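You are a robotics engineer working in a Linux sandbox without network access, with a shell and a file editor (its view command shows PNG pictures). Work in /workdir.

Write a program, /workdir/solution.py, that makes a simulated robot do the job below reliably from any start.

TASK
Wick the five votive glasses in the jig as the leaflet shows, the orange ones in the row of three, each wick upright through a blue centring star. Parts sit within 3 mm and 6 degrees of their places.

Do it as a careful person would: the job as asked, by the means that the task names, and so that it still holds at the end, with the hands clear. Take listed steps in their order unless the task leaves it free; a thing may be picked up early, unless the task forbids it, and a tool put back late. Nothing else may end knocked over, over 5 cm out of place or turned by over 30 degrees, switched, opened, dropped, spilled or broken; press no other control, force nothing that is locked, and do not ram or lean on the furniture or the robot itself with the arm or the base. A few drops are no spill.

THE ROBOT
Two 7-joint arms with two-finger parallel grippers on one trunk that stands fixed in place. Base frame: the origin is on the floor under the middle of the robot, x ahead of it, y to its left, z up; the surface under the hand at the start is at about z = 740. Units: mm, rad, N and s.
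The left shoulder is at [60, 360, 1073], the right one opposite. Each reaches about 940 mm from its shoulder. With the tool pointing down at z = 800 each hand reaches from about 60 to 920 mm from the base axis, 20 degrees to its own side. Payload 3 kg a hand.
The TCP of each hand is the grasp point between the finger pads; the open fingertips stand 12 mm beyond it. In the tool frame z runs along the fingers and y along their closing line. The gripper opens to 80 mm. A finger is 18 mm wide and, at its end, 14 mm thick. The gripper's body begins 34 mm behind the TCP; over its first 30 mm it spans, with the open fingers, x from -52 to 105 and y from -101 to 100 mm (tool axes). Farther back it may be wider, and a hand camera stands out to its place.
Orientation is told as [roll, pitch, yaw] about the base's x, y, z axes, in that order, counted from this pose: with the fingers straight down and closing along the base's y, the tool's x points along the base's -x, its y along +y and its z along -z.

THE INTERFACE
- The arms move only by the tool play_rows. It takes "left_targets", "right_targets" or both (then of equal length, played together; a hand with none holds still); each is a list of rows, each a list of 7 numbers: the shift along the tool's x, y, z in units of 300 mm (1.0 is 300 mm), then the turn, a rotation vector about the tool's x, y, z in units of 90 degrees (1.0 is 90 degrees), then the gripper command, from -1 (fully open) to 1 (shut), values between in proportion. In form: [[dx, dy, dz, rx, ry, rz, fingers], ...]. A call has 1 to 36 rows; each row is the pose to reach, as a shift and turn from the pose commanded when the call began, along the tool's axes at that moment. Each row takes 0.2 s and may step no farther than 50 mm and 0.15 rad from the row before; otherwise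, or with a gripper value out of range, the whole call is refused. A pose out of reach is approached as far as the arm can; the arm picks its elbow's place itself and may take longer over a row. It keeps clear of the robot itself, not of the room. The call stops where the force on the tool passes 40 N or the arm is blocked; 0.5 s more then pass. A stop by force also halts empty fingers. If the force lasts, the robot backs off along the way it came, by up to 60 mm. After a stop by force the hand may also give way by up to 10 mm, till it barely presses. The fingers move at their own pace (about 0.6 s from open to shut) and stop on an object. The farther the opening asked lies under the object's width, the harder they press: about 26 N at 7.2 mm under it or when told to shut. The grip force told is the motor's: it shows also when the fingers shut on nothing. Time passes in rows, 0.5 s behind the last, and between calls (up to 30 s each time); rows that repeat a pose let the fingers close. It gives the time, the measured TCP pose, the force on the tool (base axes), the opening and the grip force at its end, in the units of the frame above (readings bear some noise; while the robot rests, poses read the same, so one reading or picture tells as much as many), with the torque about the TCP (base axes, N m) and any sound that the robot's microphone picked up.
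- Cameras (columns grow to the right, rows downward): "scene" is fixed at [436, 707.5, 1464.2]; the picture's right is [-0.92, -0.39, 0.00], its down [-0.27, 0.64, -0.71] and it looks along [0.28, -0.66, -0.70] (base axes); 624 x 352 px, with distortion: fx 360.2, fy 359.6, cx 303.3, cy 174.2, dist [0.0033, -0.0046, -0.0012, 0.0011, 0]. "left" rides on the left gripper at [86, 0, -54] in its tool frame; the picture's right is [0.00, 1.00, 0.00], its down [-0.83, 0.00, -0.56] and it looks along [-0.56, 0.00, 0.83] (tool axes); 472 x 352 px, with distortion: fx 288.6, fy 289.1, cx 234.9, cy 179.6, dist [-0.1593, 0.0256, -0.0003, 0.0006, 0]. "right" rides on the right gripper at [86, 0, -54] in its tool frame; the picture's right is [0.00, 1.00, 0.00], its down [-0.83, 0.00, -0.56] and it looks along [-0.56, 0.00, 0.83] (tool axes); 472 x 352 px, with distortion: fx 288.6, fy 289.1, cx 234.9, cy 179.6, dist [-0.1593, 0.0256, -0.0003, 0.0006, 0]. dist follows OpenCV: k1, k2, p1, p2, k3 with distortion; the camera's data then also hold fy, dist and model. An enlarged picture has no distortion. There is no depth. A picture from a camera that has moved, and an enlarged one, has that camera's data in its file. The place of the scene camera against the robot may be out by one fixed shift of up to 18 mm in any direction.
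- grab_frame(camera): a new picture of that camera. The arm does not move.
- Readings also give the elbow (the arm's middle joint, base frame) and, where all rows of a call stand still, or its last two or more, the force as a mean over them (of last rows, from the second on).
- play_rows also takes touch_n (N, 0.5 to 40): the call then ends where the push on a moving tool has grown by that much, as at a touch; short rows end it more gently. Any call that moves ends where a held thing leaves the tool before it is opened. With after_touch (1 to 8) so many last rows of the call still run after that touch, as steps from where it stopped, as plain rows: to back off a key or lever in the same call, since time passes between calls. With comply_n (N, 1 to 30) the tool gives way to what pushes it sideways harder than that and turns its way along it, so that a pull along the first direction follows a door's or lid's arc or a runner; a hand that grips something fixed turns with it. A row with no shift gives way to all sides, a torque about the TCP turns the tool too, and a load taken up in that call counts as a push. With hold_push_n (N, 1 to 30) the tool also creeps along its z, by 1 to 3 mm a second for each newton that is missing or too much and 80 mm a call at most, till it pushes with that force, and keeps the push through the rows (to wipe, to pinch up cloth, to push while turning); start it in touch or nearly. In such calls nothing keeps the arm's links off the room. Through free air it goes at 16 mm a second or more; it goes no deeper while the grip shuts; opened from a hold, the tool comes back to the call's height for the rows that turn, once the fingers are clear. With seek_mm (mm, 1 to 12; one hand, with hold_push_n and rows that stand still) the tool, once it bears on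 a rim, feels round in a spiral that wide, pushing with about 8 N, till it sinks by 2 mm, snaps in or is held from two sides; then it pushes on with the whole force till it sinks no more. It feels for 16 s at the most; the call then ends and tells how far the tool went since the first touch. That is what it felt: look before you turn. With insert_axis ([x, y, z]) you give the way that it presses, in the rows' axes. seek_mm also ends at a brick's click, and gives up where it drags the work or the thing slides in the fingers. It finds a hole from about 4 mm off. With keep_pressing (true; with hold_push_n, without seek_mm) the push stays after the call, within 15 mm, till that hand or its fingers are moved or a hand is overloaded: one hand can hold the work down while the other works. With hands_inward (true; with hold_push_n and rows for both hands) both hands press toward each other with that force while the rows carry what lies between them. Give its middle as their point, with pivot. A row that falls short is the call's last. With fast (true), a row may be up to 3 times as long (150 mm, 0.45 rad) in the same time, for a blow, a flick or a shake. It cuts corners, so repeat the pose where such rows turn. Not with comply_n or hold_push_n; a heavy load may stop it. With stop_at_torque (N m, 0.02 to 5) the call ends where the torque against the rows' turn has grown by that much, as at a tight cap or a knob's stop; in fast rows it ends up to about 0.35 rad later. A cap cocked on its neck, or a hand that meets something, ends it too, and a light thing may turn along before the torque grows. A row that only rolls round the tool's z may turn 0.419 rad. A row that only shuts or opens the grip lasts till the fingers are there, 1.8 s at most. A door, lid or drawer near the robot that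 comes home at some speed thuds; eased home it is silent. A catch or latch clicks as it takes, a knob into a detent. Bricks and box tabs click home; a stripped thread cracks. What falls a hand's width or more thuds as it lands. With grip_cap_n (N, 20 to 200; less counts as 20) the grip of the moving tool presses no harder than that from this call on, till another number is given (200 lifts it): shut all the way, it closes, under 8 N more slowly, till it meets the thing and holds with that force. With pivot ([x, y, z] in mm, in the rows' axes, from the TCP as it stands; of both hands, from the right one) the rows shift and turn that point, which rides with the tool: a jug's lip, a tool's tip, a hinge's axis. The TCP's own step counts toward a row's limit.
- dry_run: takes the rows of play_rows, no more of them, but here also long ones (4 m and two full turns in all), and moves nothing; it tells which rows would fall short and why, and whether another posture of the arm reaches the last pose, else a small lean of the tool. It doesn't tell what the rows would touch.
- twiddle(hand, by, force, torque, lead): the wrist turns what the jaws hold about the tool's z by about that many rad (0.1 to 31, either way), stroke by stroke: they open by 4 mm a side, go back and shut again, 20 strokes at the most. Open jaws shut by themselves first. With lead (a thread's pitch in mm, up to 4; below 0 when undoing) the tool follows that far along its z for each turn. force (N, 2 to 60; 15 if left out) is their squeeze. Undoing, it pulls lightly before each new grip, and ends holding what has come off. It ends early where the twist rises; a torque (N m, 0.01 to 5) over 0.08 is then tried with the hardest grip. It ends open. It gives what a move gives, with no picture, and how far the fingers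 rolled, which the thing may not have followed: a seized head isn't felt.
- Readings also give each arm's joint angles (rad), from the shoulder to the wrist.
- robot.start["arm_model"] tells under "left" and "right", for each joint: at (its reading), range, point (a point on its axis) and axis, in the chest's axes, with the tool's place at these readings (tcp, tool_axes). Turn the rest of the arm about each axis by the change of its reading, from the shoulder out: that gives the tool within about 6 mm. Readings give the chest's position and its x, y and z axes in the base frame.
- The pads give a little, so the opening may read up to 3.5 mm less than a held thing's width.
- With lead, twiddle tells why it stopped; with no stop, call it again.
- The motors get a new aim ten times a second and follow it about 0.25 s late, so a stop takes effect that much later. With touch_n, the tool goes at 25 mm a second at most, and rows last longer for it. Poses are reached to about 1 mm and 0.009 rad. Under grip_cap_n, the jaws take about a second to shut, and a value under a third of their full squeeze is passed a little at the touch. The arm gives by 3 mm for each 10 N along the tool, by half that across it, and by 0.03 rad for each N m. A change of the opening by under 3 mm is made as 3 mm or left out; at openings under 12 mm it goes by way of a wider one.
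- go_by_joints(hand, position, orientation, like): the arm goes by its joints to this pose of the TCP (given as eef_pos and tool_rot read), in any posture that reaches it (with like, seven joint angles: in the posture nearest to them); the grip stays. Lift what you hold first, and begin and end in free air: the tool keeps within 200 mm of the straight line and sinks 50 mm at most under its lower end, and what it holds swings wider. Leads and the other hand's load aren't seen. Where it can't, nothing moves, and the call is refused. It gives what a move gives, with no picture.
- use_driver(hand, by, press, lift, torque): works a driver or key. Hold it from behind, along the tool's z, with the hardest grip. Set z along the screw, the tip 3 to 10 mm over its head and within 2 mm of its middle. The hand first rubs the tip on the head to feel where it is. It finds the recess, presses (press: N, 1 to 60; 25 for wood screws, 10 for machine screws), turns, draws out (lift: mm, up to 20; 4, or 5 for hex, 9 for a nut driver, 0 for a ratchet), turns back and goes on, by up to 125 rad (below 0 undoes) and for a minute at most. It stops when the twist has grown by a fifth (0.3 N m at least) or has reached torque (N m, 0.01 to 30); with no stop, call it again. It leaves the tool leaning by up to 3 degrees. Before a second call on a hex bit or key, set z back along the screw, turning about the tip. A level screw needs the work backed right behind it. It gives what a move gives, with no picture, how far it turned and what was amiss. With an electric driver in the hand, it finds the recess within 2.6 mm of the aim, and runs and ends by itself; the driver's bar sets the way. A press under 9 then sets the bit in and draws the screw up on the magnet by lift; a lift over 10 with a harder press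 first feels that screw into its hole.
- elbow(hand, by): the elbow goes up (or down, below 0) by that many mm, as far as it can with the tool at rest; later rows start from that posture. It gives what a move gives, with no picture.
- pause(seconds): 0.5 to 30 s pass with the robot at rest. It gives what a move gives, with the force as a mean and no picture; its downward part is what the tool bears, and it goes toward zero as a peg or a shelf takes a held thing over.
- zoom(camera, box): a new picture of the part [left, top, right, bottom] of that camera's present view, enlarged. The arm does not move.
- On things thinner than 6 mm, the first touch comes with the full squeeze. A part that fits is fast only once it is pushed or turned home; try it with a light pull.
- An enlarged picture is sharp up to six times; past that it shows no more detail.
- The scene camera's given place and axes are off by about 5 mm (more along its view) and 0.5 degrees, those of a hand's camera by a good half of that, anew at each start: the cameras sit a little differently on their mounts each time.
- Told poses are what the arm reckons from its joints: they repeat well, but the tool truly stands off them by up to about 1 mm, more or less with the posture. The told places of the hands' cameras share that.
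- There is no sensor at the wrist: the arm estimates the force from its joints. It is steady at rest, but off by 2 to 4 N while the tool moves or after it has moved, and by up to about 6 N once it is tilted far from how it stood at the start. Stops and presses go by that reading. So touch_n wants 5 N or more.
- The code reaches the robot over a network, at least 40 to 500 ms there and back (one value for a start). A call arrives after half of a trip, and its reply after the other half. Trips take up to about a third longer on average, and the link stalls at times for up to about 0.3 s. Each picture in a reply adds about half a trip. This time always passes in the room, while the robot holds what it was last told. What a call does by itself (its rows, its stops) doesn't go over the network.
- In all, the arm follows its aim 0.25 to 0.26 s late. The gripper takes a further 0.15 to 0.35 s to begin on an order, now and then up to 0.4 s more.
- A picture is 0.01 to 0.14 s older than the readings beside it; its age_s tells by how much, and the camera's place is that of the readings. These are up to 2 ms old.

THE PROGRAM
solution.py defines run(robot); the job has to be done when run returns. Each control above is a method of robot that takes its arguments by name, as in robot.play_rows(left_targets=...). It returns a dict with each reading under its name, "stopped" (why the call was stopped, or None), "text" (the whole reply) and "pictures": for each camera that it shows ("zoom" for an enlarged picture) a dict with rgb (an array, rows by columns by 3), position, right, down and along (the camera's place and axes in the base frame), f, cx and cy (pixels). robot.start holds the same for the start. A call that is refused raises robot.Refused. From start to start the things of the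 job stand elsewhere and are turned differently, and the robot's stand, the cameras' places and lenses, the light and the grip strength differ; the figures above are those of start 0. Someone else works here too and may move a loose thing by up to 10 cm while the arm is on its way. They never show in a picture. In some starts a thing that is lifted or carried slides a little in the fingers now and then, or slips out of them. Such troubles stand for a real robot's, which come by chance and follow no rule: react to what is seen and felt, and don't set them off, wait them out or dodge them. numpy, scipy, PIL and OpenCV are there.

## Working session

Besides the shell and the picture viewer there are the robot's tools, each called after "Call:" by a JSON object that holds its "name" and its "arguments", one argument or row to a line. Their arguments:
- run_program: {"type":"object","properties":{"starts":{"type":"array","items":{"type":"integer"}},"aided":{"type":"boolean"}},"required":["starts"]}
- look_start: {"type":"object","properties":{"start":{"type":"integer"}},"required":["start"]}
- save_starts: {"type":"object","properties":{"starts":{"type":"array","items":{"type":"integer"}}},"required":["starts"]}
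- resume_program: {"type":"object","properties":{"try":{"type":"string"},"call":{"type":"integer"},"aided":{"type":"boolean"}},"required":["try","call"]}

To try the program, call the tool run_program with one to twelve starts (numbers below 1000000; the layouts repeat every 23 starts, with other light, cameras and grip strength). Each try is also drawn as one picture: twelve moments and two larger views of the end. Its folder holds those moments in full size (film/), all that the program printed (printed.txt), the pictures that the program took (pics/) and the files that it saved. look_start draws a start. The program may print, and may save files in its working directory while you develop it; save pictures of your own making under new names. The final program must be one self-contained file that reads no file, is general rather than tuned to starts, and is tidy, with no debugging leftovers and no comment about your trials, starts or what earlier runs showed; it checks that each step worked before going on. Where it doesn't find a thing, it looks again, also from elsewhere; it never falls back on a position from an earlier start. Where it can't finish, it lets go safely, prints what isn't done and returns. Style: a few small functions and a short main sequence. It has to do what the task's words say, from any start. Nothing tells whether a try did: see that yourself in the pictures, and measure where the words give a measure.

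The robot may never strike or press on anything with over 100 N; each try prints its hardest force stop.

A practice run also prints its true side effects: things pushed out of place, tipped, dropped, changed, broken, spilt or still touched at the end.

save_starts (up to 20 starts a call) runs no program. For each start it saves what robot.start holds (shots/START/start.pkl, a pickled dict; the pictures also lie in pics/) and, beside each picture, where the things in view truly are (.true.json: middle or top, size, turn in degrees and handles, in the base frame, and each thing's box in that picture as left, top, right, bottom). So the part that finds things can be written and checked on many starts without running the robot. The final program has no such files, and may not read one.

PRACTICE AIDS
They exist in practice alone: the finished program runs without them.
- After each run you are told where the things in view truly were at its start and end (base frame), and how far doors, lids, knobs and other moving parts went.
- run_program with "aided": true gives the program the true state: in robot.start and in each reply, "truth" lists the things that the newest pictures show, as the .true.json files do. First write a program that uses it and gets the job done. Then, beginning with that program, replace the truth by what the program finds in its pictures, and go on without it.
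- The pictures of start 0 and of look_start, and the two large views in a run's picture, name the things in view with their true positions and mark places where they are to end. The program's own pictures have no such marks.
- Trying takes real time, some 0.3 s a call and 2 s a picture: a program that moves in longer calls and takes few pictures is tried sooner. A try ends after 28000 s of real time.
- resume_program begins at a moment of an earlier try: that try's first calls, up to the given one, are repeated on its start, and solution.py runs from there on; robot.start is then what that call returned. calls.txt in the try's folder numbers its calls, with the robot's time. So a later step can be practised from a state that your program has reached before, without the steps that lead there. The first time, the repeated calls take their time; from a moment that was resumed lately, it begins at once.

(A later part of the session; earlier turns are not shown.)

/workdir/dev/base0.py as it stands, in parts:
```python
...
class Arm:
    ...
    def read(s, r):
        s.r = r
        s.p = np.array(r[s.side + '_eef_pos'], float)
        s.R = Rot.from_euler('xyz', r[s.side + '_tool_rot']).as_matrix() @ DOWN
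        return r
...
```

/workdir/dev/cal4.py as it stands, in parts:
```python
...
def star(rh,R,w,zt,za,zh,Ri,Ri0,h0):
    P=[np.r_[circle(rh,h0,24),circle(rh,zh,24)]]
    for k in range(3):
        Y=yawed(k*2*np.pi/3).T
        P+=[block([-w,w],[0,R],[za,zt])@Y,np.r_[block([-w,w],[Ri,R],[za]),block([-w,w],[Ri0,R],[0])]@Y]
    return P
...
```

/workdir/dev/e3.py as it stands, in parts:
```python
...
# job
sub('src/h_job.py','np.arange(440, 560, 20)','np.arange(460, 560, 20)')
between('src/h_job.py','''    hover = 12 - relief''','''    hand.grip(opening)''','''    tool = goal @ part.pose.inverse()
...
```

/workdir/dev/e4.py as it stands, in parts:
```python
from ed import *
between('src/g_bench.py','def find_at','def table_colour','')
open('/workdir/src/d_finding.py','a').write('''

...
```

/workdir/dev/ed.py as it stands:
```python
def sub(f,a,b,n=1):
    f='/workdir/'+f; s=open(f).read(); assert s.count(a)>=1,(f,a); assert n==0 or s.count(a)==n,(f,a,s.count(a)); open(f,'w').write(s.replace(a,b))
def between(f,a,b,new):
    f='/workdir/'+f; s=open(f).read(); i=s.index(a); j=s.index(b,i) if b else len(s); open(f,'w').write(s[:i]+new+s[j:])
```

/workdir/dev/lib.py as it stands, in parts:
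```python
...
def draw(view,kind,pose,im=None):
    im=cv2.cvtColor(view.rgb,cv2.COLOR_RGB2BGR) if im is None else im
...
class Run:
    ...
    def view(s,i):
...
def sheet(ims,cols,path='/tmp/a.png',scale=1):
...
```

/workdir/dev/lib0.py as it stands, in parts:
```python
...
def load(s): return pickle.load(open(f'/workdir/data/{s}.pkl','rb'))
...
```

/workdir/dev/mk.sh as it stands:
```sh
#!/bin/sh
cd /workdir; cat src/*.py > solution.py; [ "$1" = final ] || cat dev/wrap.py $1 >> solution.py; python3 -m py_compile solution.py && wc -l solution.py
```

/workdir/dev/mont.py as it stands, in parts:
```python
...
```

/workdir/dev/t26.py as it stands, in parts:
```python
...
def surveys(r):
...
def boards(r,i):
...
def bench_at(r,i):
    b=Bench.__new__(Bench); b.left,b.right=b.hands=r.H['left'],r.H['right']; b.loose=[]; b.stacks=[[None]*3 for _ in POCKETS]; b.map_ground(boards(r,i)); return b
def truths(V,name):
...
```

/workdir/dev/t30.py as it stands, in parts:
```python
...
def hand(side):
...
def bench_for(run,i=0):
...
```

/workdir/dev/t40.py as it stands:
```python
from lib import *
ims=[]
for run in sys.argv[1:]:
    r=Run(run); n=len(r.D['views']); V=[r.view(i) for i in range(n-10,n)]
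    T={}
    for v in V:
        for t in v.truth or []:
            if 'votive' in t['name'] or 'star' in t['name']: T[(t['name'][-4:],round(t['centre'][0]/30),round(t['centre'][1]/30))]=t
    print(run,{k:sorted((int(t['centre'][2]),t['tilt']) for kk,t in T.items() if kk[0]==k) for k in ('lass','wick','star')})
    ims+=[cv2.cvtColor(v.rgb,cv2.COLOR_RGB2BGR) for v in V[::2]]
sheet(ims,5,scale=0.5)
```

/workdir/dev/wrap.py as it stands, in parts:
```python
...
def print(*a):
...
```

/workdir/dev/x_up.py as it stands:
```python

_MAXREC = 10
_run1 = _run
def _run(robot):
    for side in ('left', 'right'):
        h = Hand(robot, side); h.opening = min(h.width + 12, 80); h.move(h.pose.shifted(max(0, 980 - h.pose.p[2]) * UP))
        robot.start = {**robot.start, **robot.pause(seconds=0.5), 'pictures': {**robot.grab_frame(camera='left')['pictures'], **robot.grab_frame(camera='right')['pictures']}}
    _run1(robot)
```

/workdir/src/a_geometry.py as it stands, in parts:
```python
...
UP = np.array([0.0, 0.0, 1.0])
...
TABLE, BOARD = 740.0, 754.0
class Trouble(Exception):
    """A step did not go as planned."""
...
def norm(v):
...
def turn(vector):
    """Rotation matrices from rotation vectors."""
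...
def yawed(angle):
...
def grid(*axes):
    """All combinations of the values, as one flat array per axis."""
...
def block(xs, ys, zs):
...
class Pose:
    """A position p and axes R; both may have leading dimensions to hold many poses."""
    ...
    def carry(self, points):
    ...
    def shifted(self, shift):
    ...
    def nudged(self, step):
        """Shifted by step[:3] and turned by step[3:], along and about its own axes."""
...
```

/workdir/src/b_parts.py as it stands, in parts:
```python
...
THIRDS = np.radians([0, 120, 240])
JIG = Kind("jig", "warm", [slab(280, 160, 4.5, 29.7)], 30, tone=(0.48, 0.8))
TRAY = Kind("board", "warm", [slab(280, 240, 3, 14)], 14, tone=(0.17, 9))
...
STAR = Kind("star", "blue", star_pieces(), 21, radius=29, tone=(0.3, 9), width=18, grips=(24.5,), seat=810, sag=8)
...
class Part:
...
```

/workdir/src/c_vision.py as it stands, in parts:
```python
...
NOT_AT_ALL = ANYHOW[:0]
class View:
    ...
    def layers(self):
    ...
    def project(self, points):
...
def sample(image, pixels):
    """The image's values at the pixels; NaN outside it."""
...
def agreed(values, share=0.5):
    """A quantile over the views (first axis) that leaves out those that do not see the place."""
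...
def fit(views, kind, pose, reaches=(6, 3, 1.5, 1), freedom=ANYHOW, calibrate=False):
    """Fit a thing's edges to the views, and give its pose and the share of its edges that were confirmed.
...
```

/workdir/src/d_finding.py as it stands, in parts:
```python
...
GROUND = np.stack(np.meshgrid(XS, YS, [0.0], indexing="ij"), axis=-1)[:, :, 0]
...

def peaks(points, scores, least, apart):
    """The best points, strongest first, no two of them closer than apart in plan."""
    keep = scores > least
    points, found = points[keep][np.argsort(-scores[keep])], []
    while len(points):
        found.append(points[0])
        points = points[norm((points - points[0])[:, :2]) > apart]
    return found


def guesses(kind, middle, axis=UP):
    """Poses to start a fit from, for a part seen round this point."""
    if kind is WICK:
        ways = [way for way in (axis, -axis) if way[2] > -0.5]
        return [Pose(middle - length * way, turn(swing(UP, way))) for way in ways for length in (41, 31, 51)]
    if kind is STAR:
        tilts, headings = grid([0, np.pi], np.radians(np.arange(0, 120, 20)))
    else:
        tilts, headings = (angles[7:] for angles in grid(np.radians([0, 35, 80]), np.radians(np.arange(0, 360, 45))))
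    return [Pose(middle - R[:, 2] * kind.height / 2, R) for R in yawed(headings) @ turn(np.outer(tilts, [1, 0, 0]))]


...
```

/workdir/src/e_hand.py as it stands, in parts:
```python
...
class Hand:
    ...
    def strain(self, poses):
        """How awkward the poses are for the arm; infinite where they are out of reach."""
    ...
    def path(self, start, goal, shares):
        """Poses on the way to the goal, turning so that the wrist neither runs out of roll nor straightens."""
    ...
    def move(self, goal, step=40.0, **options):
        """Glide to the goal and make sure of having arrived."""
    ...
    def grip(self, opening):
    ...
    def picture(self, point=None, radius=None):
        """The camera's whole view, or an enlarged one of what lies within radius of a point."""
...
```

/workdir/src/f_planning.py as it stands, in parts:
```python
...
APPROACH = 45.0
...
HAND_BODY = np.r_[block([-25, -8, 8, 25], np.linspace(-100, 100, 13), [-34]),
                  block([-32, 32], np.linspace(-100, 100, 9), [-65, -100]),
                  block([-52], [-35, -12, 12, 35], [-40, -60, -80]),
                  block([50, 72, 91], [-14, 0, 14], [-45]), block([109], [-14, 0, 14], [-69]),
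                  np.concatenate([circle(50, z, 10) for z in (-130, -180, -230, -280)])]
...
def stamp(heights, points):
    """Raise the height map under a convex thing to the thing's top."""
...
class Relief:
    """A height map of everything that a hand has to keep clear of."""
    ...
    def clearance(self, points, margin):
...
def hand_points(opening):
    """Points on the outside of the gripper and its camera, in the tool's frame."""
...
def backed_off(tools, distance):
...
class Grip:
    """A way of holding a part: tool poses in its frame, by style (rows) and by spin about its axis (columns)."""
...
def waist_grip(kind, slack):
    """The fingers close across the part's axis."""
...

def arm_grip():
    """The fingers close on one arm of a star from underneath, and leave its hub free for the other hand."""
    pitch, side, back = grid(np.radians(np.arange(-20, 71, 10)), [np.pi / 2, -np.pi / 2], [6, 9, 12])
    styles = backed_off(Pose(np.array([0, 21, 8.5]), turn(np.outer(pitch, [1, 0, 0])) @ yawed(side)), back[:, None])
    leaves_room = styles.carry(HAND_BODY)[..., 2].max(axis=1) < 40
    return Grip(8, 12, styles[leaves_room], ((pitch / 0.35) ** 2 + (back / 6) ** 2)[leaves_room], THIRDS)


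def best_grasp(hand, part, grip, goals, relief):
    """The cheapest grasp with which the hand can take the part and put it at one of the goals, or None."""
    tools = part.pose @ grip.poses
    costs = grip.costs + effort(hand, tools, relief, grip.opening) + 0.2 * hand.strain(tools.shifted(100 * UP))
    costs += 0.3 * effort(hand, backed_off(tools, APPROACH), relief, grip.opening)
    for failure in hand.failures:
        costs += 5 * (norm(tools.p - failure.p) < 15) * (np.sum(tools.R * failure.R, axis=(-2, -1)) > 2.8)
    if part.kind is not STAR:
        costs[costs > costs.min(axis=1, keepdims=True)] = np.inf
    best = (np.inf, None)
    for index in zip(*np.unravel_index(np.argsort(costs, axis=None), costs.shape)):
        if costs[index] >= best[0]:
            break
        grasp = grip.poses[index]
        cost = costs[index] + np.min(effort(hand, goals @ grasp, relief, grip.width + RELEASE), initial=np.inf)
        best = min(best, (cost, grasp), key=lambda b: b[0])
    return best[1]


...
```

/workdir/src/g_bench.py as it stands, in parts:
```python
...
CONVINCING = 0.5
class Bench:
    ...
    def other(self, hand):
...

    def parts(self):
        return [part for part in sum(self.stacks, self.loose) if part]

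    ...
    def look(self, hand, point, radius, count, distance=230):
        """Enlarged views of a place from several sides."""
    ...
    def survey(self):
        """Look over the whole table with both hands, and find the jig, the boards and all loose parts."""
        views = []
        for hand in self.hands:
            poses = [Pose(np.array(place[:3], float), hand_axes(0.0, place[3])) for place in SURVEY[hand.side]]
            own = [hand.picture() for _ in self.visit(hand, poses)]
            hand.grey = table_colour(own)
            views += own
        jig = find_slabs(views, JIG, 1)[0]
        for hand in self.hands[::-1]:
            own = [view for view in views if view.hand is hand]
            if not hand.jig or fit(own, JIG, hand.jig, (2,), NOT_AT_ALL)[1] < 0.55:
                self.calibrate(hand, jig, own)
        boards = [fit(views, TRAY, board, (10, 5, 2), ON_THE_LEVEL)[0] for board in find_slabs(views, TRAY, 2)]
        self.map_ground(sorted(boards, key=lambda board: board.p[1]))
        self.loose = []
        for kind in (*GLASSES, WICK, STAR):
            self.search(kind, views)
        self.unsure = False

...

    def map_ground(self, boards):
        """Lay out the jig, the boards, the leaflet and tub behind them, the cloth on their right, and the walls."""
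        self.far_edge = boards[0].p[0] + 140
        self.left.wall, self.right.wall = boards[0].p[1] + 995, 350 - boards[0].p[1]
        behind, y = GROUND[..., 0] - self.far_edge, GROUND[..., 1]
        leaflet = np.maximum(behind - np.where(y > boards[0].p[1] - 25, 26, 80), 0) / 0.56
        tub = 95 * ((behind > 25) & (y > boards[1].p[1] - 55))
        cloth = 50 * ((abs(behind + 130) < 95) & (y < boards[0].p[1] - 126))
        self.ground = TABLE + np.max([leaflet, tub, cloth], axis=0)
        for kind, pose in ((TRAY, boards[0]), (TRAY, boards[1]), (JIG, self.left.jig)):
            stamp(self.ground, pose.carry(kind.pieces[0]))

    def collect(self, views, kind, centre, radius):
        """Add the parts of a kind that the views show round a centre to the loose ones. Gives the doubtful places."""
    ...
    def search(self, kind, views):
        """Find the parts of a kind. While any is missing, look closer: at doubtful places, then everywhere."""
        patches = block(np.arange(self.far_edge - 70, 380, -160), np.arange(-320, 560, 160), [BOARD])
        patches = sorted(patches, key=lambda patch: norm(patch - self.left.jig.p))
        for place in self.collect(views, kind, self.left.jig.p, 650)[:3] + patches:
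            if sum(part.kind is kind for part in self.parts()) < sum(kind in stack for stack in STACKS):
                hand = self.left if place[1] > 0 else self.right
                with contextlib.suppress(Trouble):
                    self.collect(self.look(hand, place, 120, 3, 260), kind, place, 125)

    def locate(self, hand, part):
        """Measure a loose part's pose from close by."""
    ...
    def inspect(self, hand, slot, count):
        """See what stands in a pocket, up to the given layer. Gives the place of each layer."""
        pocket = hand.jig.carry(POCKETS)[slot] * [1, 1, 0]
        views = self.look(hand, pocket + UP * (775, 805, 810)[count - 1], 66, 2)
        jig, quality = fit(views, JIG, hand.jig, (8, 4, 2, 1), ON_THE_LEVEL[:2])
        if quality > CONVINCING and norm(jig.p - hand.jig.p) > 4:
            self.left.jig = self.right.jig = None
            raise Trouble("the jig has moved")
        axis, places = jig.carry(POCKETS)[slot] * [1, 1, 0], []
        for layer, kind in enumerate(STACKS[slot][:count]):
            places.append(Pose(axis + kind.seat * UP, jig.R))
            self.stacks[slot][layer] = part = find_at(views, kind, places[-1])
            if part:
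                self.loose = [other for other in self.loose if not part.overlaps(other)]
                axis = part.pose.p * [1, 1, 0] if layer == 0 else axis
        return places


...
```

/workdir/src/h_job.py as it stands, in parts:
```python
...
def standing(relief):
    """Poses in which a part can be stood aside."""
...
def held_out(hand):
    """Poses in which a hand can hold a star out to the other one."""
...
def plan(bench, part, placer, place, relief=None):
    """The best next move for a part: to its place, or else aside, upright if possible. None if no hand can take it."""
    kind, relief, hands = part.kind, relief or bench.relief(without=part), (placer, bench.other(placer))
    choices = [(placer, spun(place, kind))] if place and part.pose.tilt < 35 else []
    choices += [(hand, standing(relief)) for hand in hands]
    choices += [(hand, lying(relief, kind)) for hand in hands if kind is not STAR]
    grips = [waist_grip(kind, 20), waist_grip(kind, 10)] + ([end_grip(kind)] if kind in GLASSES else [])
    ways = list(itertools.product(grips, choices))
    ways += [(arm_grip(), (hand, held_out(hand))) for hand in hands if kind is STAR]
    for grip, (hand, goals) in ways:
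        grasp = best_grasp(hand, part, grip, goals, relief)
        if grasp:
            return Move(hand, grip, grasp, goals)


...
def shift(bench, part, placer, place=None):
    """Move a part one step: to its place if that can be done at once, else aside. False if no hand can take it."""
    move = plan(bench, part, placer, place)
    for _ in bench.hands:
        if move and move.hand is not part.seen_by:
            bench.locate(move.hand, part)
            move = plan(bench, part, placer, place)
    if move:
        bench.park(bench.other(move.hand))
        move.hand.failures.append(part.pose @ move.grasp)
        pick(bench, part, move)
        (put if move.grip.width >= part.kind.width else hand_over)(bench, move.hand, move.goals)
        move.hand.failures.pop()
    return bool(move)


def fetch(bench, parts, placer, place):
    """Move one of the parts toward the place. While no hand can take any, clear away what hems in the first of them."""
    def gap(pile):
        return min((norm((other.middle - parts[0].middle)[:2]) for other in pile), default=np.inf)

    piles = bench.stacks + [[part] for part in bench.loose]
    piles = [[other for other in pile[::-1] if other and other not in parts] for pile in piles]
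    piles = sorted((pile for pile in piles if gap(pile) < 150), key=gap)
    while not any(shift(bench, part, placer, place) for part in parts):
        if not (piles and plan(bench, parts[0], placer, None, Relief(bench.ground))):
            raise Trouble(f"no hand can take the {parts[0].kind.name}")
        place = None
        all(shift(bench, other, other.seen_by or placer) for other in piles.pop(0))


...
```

```bash
cd /workdir/dev && cat > t42.py <<'EOF'
from lib import *
rows=[]
for run in sys.argv[1:]:
    r=Run(run); E=r.ev
    for k,e in enumerate(E[:-1]):
        if e['kind']=='jig' and len(e['views'])==2:
            g=E[k+1]; T=r.D['views'][e['views'][-1]]['truth']
            n=sum(1 for t in T if t['name']=='votive glass' and abs(t['centre'][2]-786.4)<1.1)
            rows.append((e['q'],norm(e['p']-e['p0']),n,g['q'],norm((g['p']-g['p0'])[:2]),norm((g['p']-g['p0']+e['p']-e['p0'])[:2])))
R=np.array(rows); print(len(R))
for lo,hi in ((0,.4),(.4,.45),(.45,.5),(.5,.55),(.55,.6),(.6,.7),(.7,1.1)):
    X=R[(R[:,0]>=lo)&(R[:,0]<hi)]; G=X[X[:,3]>.4]
    if len(G): print(lo,hi,len(X),'n',np.percentile(X[:,2],[10,50]),'shift',np.percentile(X[:,1],[50,90,100]),'glass vs refit',np.percentile(G[:,4],[50,90,100]),'glass vs calib',np.percentile(G[:,5],[50,90,100]))
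EOF
python3 t42.py $(cd ../runs; ls -d 031_* 032_*)
```

```text
893
0 0.4 3 n [5. 5.] shift [1.96 2.67 2.85] glass vs refit [2.07 2.31 2.37] glass vs calib [0.12 0.5  0.6 ]
0.4 0.45 13 n [5. 5.] shift [1.68 3.84 4.28] glass vs refit [1.8  3.74 3.93] glass vs calib [0.51 1.   1.2 ]
0.45 0.5 55 n [5. 5.] shift [1.16 2.73 4.06] glass vs refit [1.36 2.89 3.85] glass vs calib [0.67 1.03 1.68]
0.5 0.55 111 n [5. 5.] shift [0.88 1.97 3.53] glass vs refit [0.9  1.83 3.16] glass vs calib [0.62 1.   1.38]
0.55 0.6 189 n [5. 5.] shift [0.8  1.52 3.62] glass vs refit [0.74 1.46 3.25] glass vs calib [0.57 1.04 1.58]
0.6 0.7 272 n [4. 5.] shift [0.61 1.2  3.16] glass vs refit [0.6  1.14 2.94] glass vs calib [0.6  1.15 1.71]
0.7 1.1 250 n [0.9 2. ] shift [0.59 0.98 1.53] glass vs refit [0.54 1.03 1.4 ] glass vs calib [0.68 1.11 2.  ]
```

```bash
cd /workdir && python3 - <<'EOF'
import sys; sys.path.insert(0,'dev')
from ed import *
sub('src/g_bench.py','''        if quality > CONVINCING and norm(jig.p - hand.jig.p) > 4:
            self.left.jig = self.right.jig = None
            raise Trouble("the jig has moved")
''','''        if quality < 0.25 or (quality > CONVINCING and norm(jig.p - hand.jig.p) > 6):
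            self.left.jig = self.right.jig = None
            raise Trouble("the jig has moved")
        if quality < 0.7:       # the glasses hide too much of it for a closer measurement
            jig = hand.jig
''')
EOF
cd dev && cat > t43.py <<'EOF'
from t30 import *
r=Run('032_start119'); i=surveys(r)[-1]; r,b=bench_for('032_start119',i)
e=r.ev[253]; part=Part(STAR,Pose(e['p'],e['R'])); print(part.pose.p,part.pose.axis,b.far_edge,boards(r,i)[0].p)
rel=Relief(b.ground); h=b.right
for dz in (0,1.8):
  P=part.pose.shifted(dz*UP)
  for slack in (20,10):
    g=waist_grip(STAR,slack); T=P@g.poses; pts=T.carry(hand_points(g.opening)); n=len(HAND_BODY)
    s=h.strain(T); cb=rel.clearance(pts[...,:n,:],1); cf=rel.clearance(pts[...,n:,:],1)
    B=backed_off(T,APPROACH); sb=h.strain(B); su=h.strain(T.shifted(100*UP)); cbb=rel.clearance(B.carry(hand_points(g.opening)),1)
    ok=np.isfinite(s); print(dz,slack,'reach',ok.sum(),'body',(ok&(cb>1)).sum(),'fing',(ok&(cf>1)).sum(),'both',(ok&(cb>1)&(cf>1)).sum(),'best body',cb[ok].max().round(1))
V=[r.view(j) for j in e['views']]; ims=[]
for v in V[-4:]:
    u=v.project(part.pose.p[None])[0].astype(int); ims.append(cv2.resize(draw(v,STAR,part.pose)[max(u[1]-75,0):u[1]+75,max(u[0]-100,0):u[0]+100],(400,300)))
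sheet(ims,4,scale=.8)
EOF
python3 t43.py
```

```text
[ 815.15 -130.22  744.13] [ 0.2  -0.24  0.95] 798.3862697372582 [ 658.39 -175.01  740.  ]
0 20 reach 80 body 9 fing 0 both 0 best body 16.3
0 10 reach 80 body 9 fing 0 both 0 best body 16.3
1.8 20 reach 80 body 9 fing 0 both 0 best body 18.1
1.8 10 reach 80 body 9 fing 2 both 0 best body 18.1
```

View /tmp/a.png

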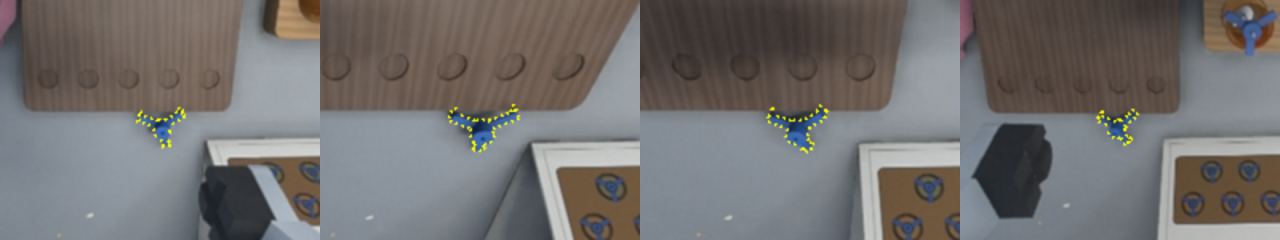

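```bash
cd /workdir && python3 - <<'EOF'
import sys; sys.path.insert(0,'dev')
from ed import *
between('src/f_planning.py','def arm_grip():','def best_grasp','''def arm_grip(from_above):
    """The fingers close on one arm of a star. From underneath, they leave its hub free for the other hand."""
    pitch, side, back = grid(np.radians(np.arange(-20, 71, 10)), [np.pi / 2, -np.pi / 2], [6, 9, 12])
    axes = turn(np.outer(np.pi - pitch if from_above else pitch, [1, 0, 0])) @ yawed(side)
    styles = backed_off(Pose(np.array([0, 21, 8.5]), axes), back[:, None])
    spares_hub = pitch > -0.2 if from_above else styles.carry(HAND_BODY)[..., 2].max(axis=1) < 40
    return Grip(8, 12, styles[spares_hub], ((pitch / 0.35) ** 2 + (back / 6) ** 2)[spares_hub], THIRDS)


''')
sub('src/h_job.py','''    ways += [(arm_grip(), (hand, held_out(hand))) for hand in hands if kind is STAR]
''','''    if kind is STAR:
        ways += [(arm_grip(from_above=True), (hand, standing(relief))) for hand in hands]
        ways += [(arm_grip(from_above=False), (hand, held_out(hand))) for hand in hands]
''')
sub('src/h_job.py','''        (put if move.grip.width >= part.kind.width else hand_over)(bench, move.hand, move.goals)
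''','''        from_underneath = part.kind is STAR and move.grasp.tilt < 90
        (hand_over if from_underneath else put)(bench, move.hand, move.goals)
''')
sub('src/h_job.py','''        if not (piles and plan(bench, parts[0], placer, None, Relief(bench.ground))):
            raise Trouble(f"no hand can take the {parts[0].kind.name}")
        place = None
        all(shift(bench, other, other.seen_by or placer) for other in piles.pop(0))
''','''        if not parts[0].seen_by:
            bench.locate(bench.nearer(parts[0].middle), parts[0])
        elif piles and plan(bench, parts[0], placer, None, Relief(bench.ground)):
            place = None
            all(shift(bench, other, other.seen_by or placer) for other in piles.pop(0))
        else:
            raise Trouble(f"no hand can take the {parts[0].kind.name}")
''')
sub('src/h_job.py','''While no hand can take any, clear away what hems in the first of them."""''','''While no hand can take any, look closer at the first of them
    and clear away what hems it in."""''')
sub('src/g_bench.py','''                hand = self.left if place[1] > 0 else self.right
                with contextlib.suppress(Trouble):
                    self.collect(self.look(hand, place, 120, 3, 260), kind, place, 125)
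''','''                with contextlib.suppress(Trouble):
                    self.collect(self.look(self.nearer(place), place, 120, 3, 260), kind, place, 125)
''')
sub('src/g_bench.py','''    def parts(self):''','''    def nearer(self, point):
        return self.left if point[1] > 0 else self.right

    def parts(self):''')
EOF
cd dev && cat > t44.py <<'EOF'
from t30 import *
def show(m,part): return m and (m.hand.side,m.grip.width,m.grasp.p.round(),round(180-m.grasp.tilt),round(180-(part.pose@m.grasp).tilt))
for run,k in (('032_start119',253),('026_start79',551)):
    r=Run(run); i=surveys(r)[-1]; r,b=bench_for(run,i); e=r.ev[k]
    for dz in (0,1.8):
        part=Part(STAR,Pose(e['p']+dz*UP,e['R'])); rel=Relief(b.ground)
        print(run,dz,show(plan(b,part,b.right,None,rel),part))
        for h in b.hands:
            g=arm_grip(True); T=part.pose@g.poses; pts=T.carry(hand_points(g.opening)); n=len(HAND_BODY)
            s=h.strain(T); cb=rel.clearance(pts[...,:n,:],1); cf=rel.clearance(pts[...,n:,:],1); ok=np.isfinite(s)
            print('  ',h.side,'reach',ok.sum(),'body',(ok&(cb>1)).sum(),'fing',(ok&(cf>1)).sum(),'both',(ok&(cb>1)&(cf>1)).sum())
EOF
python3 t44.py
```

```text
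032_start119 0 None
   left reach 0 body 0 fing 0 both 0
   right reach 66 body 0 fing 4 both 0
032_start119 1.8 None
   left reach 0 body 0 fing 0 both 0
   right reach 66 body 0 fing 12 both 0
026_start79 0 None
   left reach 0 body 0 fing 0 both 0
   right reach 12 body 0 fing 0 both 0
026_start79 1.8 None
   left reach 0 body 0 fing 0 both 0
   right reach 12 body 0 fing 0 both 0
```

```bash
cd /workdir/dev && cat > t45.py <<'EOF'
from t26 import *
seen={}
for d in sorted(glob.glob('/workdir/runs/03[12]_*')):
    run=d.split('/')[-1]; s=int(run.split('start')[1])%23
    if s in seen: continue
    D=pickle.load(open(d+'/data.pkl','rb')); T={}
    for v in D['views']:
        for t in v['truth'] or []:
            if not any(k in t['name'] for k in ('votive','star')): T.setdefault(t['name'],t)
    seen[s]=T
    e=[e for e in D['ev'] if e['kind']=='board'][:2]; b=min(e,key=lambda e:e['p'][1])['p']
    if len(seen)==1: print({k:{a:b for a,b in t.items() if a in('centre','size','yaw','tilt')} for k,t in T.items()})
    print(s,b[:2].round(),[(k,(np.array(t['centre'])-[b[0]+140,b[1],740]).round().tolist(),t.get('yaw')) for k,t in T.items() if 'leaf' in k or 'card' in k or 'sheet' in k])
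EOF
python3 t45.py | cut -c1-900
```

```text
{'wicking jig': {'centre': [628.0, 65.0, 755.0], 'size': [280.0, 160.0, 30.0], 'yaw': -90.0, 'tilt': 0}}
8 [ 658. -225.] []
9 [ 658. -275.] []
10 [ 708. -176.] []
11 [ 757. -226.] []
12 [ 657. -225.] []
13 [ 657. -175.] []
14 [ 697. -164.] []
15 [ 658. -175.] []
16 [ 708. -175.] []
17 [ 658. -176.] []
18 [ 708. -175.] []
19 [ 707. -172.] []
0 [ 758. -226.] []
1 [ 707. -175.] []
2 [ 658. -225.] []
3 [ 658. -175.] []
4 [ 658. -175.] []
5 [ 707. -175.] []
6 [ 708. -160.] []
7 [ 707. -175.] []
22 [ 708. -174.] []
```

```bash
cd /workdir/dev && cat > t46.py <<'EOF'
from t26 import *
seen={}; ims=[]
for d in sorted(glob.glob('/workdir/runs/03[12]_*')):
    run=d.split('/')[-1]; s=int(run.split('start')[1])%23
    if s in seen: continue
    seen[s]=1; r=Run(run); i=surveys(r)[0]; b=boards(r,i)[0].p
    V=[r.view(j) for j in range(i,i+10)]
    G=np.stack(np.meshgrid(b[0]+140+np.arange(-10,110,2.),b[1]+np.arange(-200,560,2.),[740.],indexing='ij'),-1)[:,:,0]
    im,_=agreed(np.array([sample(v.raw-v.hand.grey,v.project(G)) for v in V]))
    im=np.clip(np.nan_to_num(np.exp(im)),0,255).astype(np.uint8)[...,::-1].copy()
    for y in (-25,0,100,200,300): cv2.line(im,((y+200)//2,0),((y+200)//2,5),(0,0,255) if y==-25 else (0,255,255),1)
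    cv2.line(im,(0,18),(8,18),(0,0,255),1); cv2.putText(im,str(s),(10,50),0,.5,(255,255,0),1); ims.append(im)
sheet(ims,3)
EOF
python3 t46.py
```

```text
(no output)
```

View /tmp/a.png

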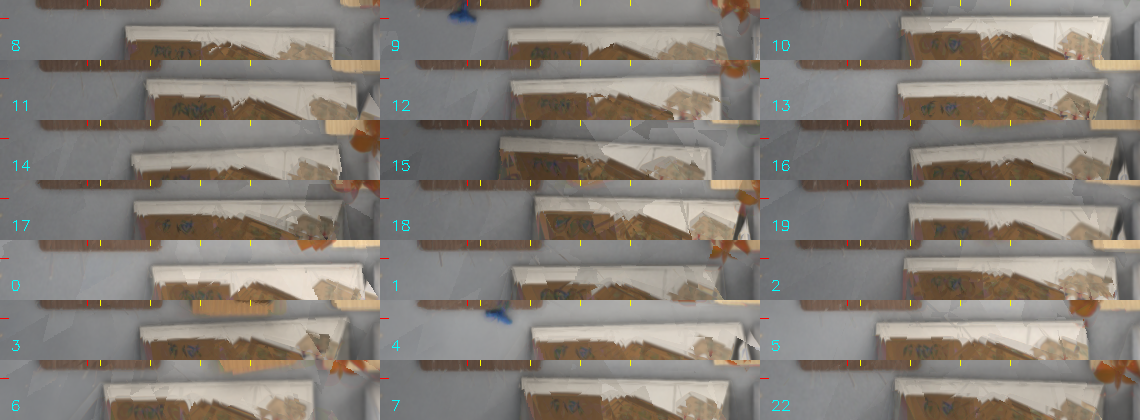

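```bash
cd /workdir/dev && cat > t47.py <<'EOF'
from t30 import *
def show(m,part): return m and (m.hand.side,m.grip.width,m.grip.opening,m.grasp.p.round(),round(180-m.grasp.tilt),round(180-(part.pose@m.grasp).tilt))
run,k='032_start119',253
r=Run(run); i=surveys(r)[-1]; r,b=bench_for(run,i); e=r.ev[k]; B=boards(r,i)
behind,y=GROUND[...,0]-b.far_edge,GROUND[...,1]
for y0,x0 in ((-25,26),(5,26),(90,26),(90,40)):
    g=TABLE+np.maximum(behind-np.where(y>B[0].p[1]+y0,x0,80),0)/.56
    for kind,pose in ((TRAY,B[0]),(TRAY,B[1]),(JIG,b.left.jig)): stamp(g,pose.carry(kind.pieces[0]))
    for dz in (0,1.8):
        part=Part(STAR,Pose(e['p']+dz*UP,e['R'])); print(y0,x0,dz,show(plan(b,part,b.right,None,Relief(g)),part))
EOF
python3 t47.py
```

```text
-25 26 0 None
-25 26 1.8 None
5 26 0 None
5 26 1.8 None
90 26 0 ('right', 18, 38, array([ 0.,  0., 24.]), 20, 16)
90 26 1.8 ('right', 18, 38, array([ 0.,  0., 24.]), 20, 16)
90 40 0 ('right', 18, 38, array([ 0.,  0., 24.]), 20, 16)
90 40 1.8 ('right', 18, 38, array([ 0.,  0., 24.]), 20, 16)
```

```bash
cd /workdir && python3 - <<'EOF'
import sys; sys.path.insert(0,'dev')
from ed import *
between('src/f_planning.py','def arm_grip(from_above):','def best_grasp','''def arm_grip():
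    """The fingers close on one arm of a star from underneath, and leave its hub free for the other hand."""
    pitch, side, back = grid(np.radians(np.arange(-20, 71, 10)), [np.pi / 2, -np.pi / 2], [6, 9, 12])
    styles = backed_off(Pose(np.array([0, 21, 8.5]), turn(np.outer(pitch, [1, 0, 0])) @ yawed(side)), back[:, None])
    leaves_room = styles.carry(HAND_BODY)[..., 2].max(axis=1) < 40
    return Grip(8, 12, styles[leaves_room], ((pitch / 0.35) ** 2 + (back / 6) ** 2)[leaves_room], THIRDS)


''')
sub('src/h_job.py','''    if kind is STAR:
        ways += [(arm_grip(from_above=True), (hand, standing(relief))) for hand in hands]
        ways += [(arm_grip(from_above=False), (hand, held_out(hand))) for hand in hands]
''','''    ways += [(arm_grip(), (hand, held_out(hand))) for hand in hands if kind is STAR]
''')
sub('src/d_finding.py','''def peaks(''','''def leaflet_end(views, edge):
    """The y at which the leaflet begins, behind this point of a board's far edge, going by its first brown picture."""
    strip = edge + block(np.arange(40, 100, 6), np.arange(0, 150, 5), [0])
    warmth, _ = agreed(np.array([sample(view.layers["warm"], view.project(strip)) for view in views]), 0.7)
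    return min(strip[warmth > 0.3, 1], default=edge[1]) - 25


def peaks(''')
sub('src/g_bench.py','def map_ground(self, boards):','def map_ground(self, views, boards):')
sub('src/g_bench.py','self.map_ground(sorted(','self.map_ground(views, sorted(')
sub('src/g_bench.py','''        leaflet = np.maximum(behind - np.where(y > boards[0].p[1] - 25, 26, 80), 0) / 0.56
''','''        leaflet = np.maximum(behind - np.where(y > leaflet_end(views, boards[0].p + [140, 0, 0]), 26, 80), 0) / 0.56
''')
sub('dev/t26.py','b.map_ground(boards(r,i))','b.map_ground([r.view(j) for j in range(i,i+10)],boards(r,i))')
sub('dev/t46.py',"    cv2.line(im,(0,18)","    y=int(leaflet_end(V,b+[140,0,0])-b[1]); cv2.line(im,((y+200)//2,0),((y+200)//2,60),(0,255,0),1); print(s,y,end='; ')\n    cv2.line(im,(0,18)")
EOF
cd dev; python3 t46.py; python3 - <<'EOF'
exec(open('t44.py').read().split("        for h in b.hands")[0])
EOF
```

```text
8 45; 9 50; 10 80; 11 85; 12 45; 13 60; 14 65; 15 20; 16 100; 17 50; 18 105; 19 100; 0 100; 1 60; 2 70; 3 65; 4 90; 5 20; 6 -10; 7 80; 22 65; 032_start119 0 ('right', 18, array([ 0.,  0., 24.]), 20, 16)
032_start119 1.8 ('right', 18, array([ 0.,  0., 24.]), 20, 16)
026_start79 0 None
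026_start79 1.8 None
```

View /tmp/a.png

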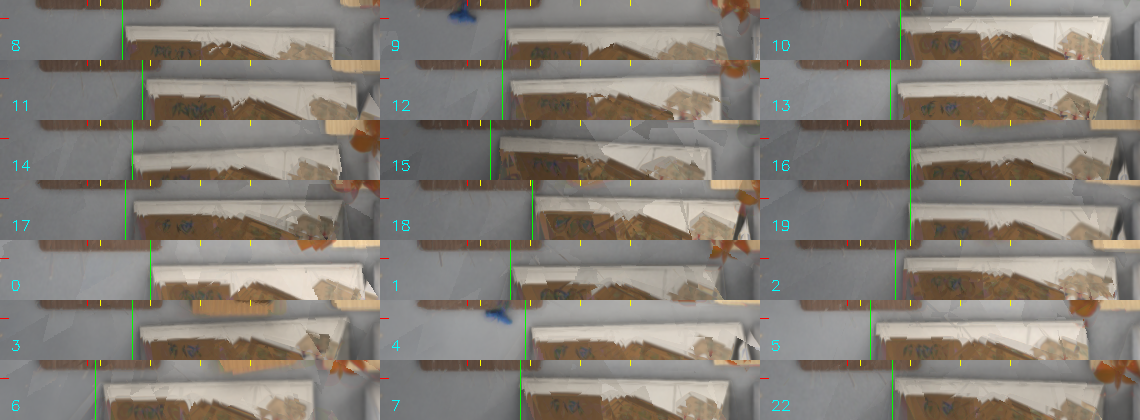

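```bash
cd /workdir && sed -i 's/default=edge\[1\]) - 25/default=edge[1]) - 35/' src/d_finding.py && cd dev && python3 - <<'EOF'
exec(open('t44.py').read().split("        for h in b.hands")[0])
EOF
cd .. && dev/mk.sh dev/x_up.py
```

```text
032_start119 0 ('right', 18, array([ 0.,  0., 24.]), 20, 16)
032_start119 1.8 ('right', 18, array([ 0.,  0., 24.]), 20, 16)
026_start79 0 None
026_start79 1.8 None
1356 solution.py
```

Call:
{"name": "resume_program", "arguments": {
  "try": "032_start119",
  "call": 605,
  "aided": true
}}

```text
start 119: the program ran to its end; ended at 2088 s after 606 calls; force stops 0; side effects: none; picture: runs/033_start119/film.png
truly, at the start (base frame, mm): wicking jig middle [628.0, 115.0, 755.0], turned -90.0 degrees; votive glass middle [732.0, 397.0, 784.0], turned -88.0 degrees; votive wick middle [758.0, -83.0, 792.0], turned 90.0 degrees; wick centring star middle [809.0, -141.0, 755.0], turned -170.0 degrees; votive glass middle [755.0, 475.0, 784.0], turned -13.0 degrees; votive wick middle [758.0, -129.0, 792.0], turned 90.0 degrees; wick centring star middle [663.0, -92.0, 764.0], turned 114.0 degrees; votive glass middle [751.0, 225.0, 765.0], turned 179.0 degrees; votive wick middle [758.0, -175.0, 792.0], turned 90.0 degrees; wick centring star middle [701.0, -230.0, 765.0], turned 117.0 degrees; votive glass middle [628.0, 528.0, 784.0], turned -153.0 degrees; votive wick middle [758.0, -221.0, 792.0], turned 90.0 degrees; wick centring star middle [584.0, -135.0, 764.0], turned -90.0 degrees; votive glass middle [513.0, 381.0, 784.0], turned 44.0 degrees; votive wick middle [758.0, -267.0, 792.0], turned 90.0 degrees; wick centring star middle [570.0, -255.0, 764.0], turned -76.0 degrees
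truly, at the end (base frame, mm): wicking jig middle [628.0, 115.0, 755.0], turned -90.0 degrees; votive glass middle [665.0, 115.0, 786.0], turned -106.0 degrees; wick centring star middle [594.0, 68.0, 820.0], turned -89.0 degrees; votive glass middle [665.0, 22.0, 786.0], turned -83.0 degrees; votive wick middle [665.0, 116.0, 803.0], turned 82.0 degrees; wick centring star middle [662.0, 17.0, 820.0], turned 151.0 degrees; votive glass middle [664.0, 209.0, 786.0], turned 157.0 degrees; votive wick middle [588.0, 163.0, 803.0], turned 116.0 degrees; wick centring star middle [585.0, 158.0, 820.0], turned 150.0 degrees; votive glass middle [588.0, 68.0, 786.0], turned 138.0 degrees; wick centring star middle [662.0, 121.0, 820.0], turned 26.0 degrees; votive glass middle [588.0, 163.0, 786.0], turned -5.0 degrees; votive wick middle [588.0, 68.0, 803.0], turned 130.0 degrees; wick centring star middle [662.0, 214.0, 820.0], turned 30.0 degrees; napkin middle [658.0, -418.0, 756.0], its own corners [[635.0, -461.0, 740.0], [580.0, -407.0, 744.0], [618.0, -302.0, 769.0], [755.0, -481.0, 741.0]], 34% lying open; wick board middle [658.0, -175.0, 747.0], turned -90.0 degrees
```

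```bash
cd /workdir && dev/sd 033_start119 150; grep -c SEARCH runs/033_start119/log.txt; grep "PICK" runs/033_start119/log.txt | sed 's/  */ /g' | cut -c1-150; grep "fit#.*jig" runs/033_start119/log.txt | head -9 | sed -e 's/  */ /g' -e 's/v \[[^]]*\]//' | cut -c1-150; cd dev; python3 t40.py 033_start119
```

```text
[462] L n=10 s[817 -133 754]/19
[603] All five glasses are wicked.
[603] END cpu 86 min elbow -381.1
42
[555 2012s] PICK right star 18/38 [ 814.5 -129.8 746.2] ax[ 23.3 -24.6 94.1] yaw44.0 tool [ 820.2 -135.8 769.2] ax[ 11.3 23.5 -96.5] yaw175.9 theta 20
[41 1120s] fit#0 jig  [627.9 113.7 740. ] ax[ 0. 0. 100.] yaw89.6 d [ 2.9 -2.3 0. ] q0.64 
[41 1120s] fit#1 jig  [628.4 115.3 740. ] ax[ 0. 0. 100.] yaw89.9 d [0.5 1.6 0. ] q0.56 
[41 1120s] fit#2 jig  [628.1 113.8 740. ] ax[ 0. 0. 100.] yaw-90.3 d [ 3.1 -2.2 0. ] q0.73 
[41 1120s] fit#3 jig  [628.5 115.4 740. ] ax[ 0. 0. 100.] yaw-90.1 d [0.4 1.6 0. ] q0.61 
[55 1148s] fit#4 jig  [626.8 117.7 740. ] ax[ 0. 0. 100.] yaw90.2 d [1.8 1.7 0. ] q0.57 
[55 1148s] fit#5 jig  [628.4 115.7 740. ] ax[ 0. 0. 100.] yaw90.1 d [ 1.6 -2. 0. ] q0.57 
[55 1148s] fit#6 jig  [626.7 117.3 740. ] ax[ 0. 0. 100.] yaw-90.1 d [1.7 1.3 0. ] q0.63 
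[55 1148s] fit#7 jig  [628.3 115.6 740. ] ax[ 0. 0. 100.] yaw-90.0 d [ 1.6 -1.7 0. ] q0.62 
[467 1889s] fit#106 jig  [627. 116.1 740. ] ax[ 0. 0. 100.] yaw-90.0 d [-1.3 0.5 0. ] q0.49 
033_start119 {'lass': [(786, 0), (786, 0), (786, 0), (786, 0), (786, 0)], 'wick': [(803, 0), (803, 0), (803, 0), (803, 0), (803, 1)], 'star': [(820, 0), (820, 0), (820, 0), (820, 0), (820, 0)]}
```

```bash
cd /workdir/dev && cat > t48.py <<'EOF'
from lib import *
Q=[]; M=[]
for run in sys.argv[1:]:
    try: E=pickle.load(open(f'/workdir/runs/{run}/data.pkl','rb'))['ev']
    except Exception: continue
    J=[e for e in E if e['kind']=='jig']
    Q+=[e['q'] for e in J if len(e['views'])==5]
    C=[e for e in J if len(e['views'])==9]
    for k in range(0,len(C)-3,4):
        a,b=C[k+1],C[k+3]; M.append((k>=8,max(a['q'],b['q']),abs(a['q']-b['q']),run))
print(len(Q),np.percentile(Q,[0,2,10,50]),(np.array(Q)<.55).sum())
F=np.array([m[1:3] for m in M if not m[0]]); print('first',len(F),np.percentile(F,[0,10,50],axis=0).T)
print([(m[3],round(m[1],2),round(m[2],2)) for m in M if m[0]])
EOF
python3 t48.py $(cd ../runs; ls -d 020_* 022_* 026_* 031_* 032_*)
python3 - <<'EOF'
from t26 import *
r=Run('032_start119'); i=surveys(r)[-1]
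for side,a in (('left',0),('right',5)):
    V=[r.view(j) for j in range(i+a,i+a+5)]; J=r.H[side].jig
    print(side,[(d,round(fit(V,JIG,J.nudged([*d,0,0,0,0]),(2,),NOT_AT_ALL)[1],2)) for d in ((0,0),(2,0),(4,0),(10,0),(50,0),(0,2),(0,4),(0,10),(0,50),(30,30))])
EOF
```

```text
342 [0.56 0.59 0.63 0.72] 0
first 88 [[0.82 0.87 0.92]
 [0.22 0.26 0.3 ]]
[]
left [((0, 0), np.float64(0.77)), ((2, 0), np.float64(0.67)), ((4, 0), np.float64(0.54)), ((10, 0), np.float64(0.48)), ((50, 0), np.float64(0.42)), ((0, 2), np.float64(0.45)), ((0, 4), np.float64(0.26)), ((0, 10), np.float64(0.24)), ((0, 50), np.float64(0.16)), ((30, 30), np.float64(0.06))]
right [((0, 0), np.float64(0.63)), ((2, 0), np.float64(0.48)), ((4, 0), np.float64(0.4)), ((10, 0), np.float64(0.44)), ((50, 0), np.float64(0.35)), ((0, 2), np.float64(0.37)), ((0, 4), np.float64(0.29)), ((0, 10), np.float64(0.22)), ((0, 50), np.float64(0.12)), ((30, 30), np.float64(0.05))]
```

```bash
cd /workdir; ls; ls src dev; wc -l src/*; cat dev/mk.sh
```

```text
__pycache__
data
dev
pics
runs
shots
solution.py
src
start0
dev:
base0.py
cal1.py
cal2.py
cal3.py
cal4.py
collect.py
e1.py
e2.py
e3.py
e4.py
ed.py
fk.py
holds.py
lg
lib.py
lib0.py
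meas.py
mk.sh
mont.py
rg
sd
shape0.py
show.py
sm
t1.py
t10.py
t11.py
t12.py
t13.py
t14.py
t15.py
t16.py
t17.py
t18.py
t19.py
t2.py
t20.py
t21.py
t22.py
t22b.py
t23.py
t24.py
t25.py
t26.py
t27.py
t28.py
t29.py
t3.py
t30.py
t31.py
t32.py
t33.py
t34.py
t35.py
t36.py
t37.py
t38.py
t39.py
t4.py
t40.py
t41.py
t42.py
t43.py
t44.py
t45.py
t46.py
t47.py
t48.py
t5.py
t6.py
t7.py
t8.py
t9.py
wrap.py
x_drop.py
x_flip.py
x_flip2.py
x_ly.py
x_slip.py
x_up.py

src:
a_geometry.py
b_parts.py
c_vision.py
d_finding.py
e_hand.py
f_planning.py
g_bench.py
h_job.py
  129 src/a_geometry.py
   67 src/b_parts.py
  199 src/c_vision.py
  141 src/d_finding.py
  149 src/e_hand.py
  142 src/f_planning.py
  180 src/g_bench.py
  238 src/h_job.py
 1245 total
#!/bin/sh
cd /workdir; cat src/*.py > solution.py; [ "$1" = final ] || cat dev/wrap.py $1 >> solution.py; python3 -m py_compile solution.py && wc -l solution.py
```

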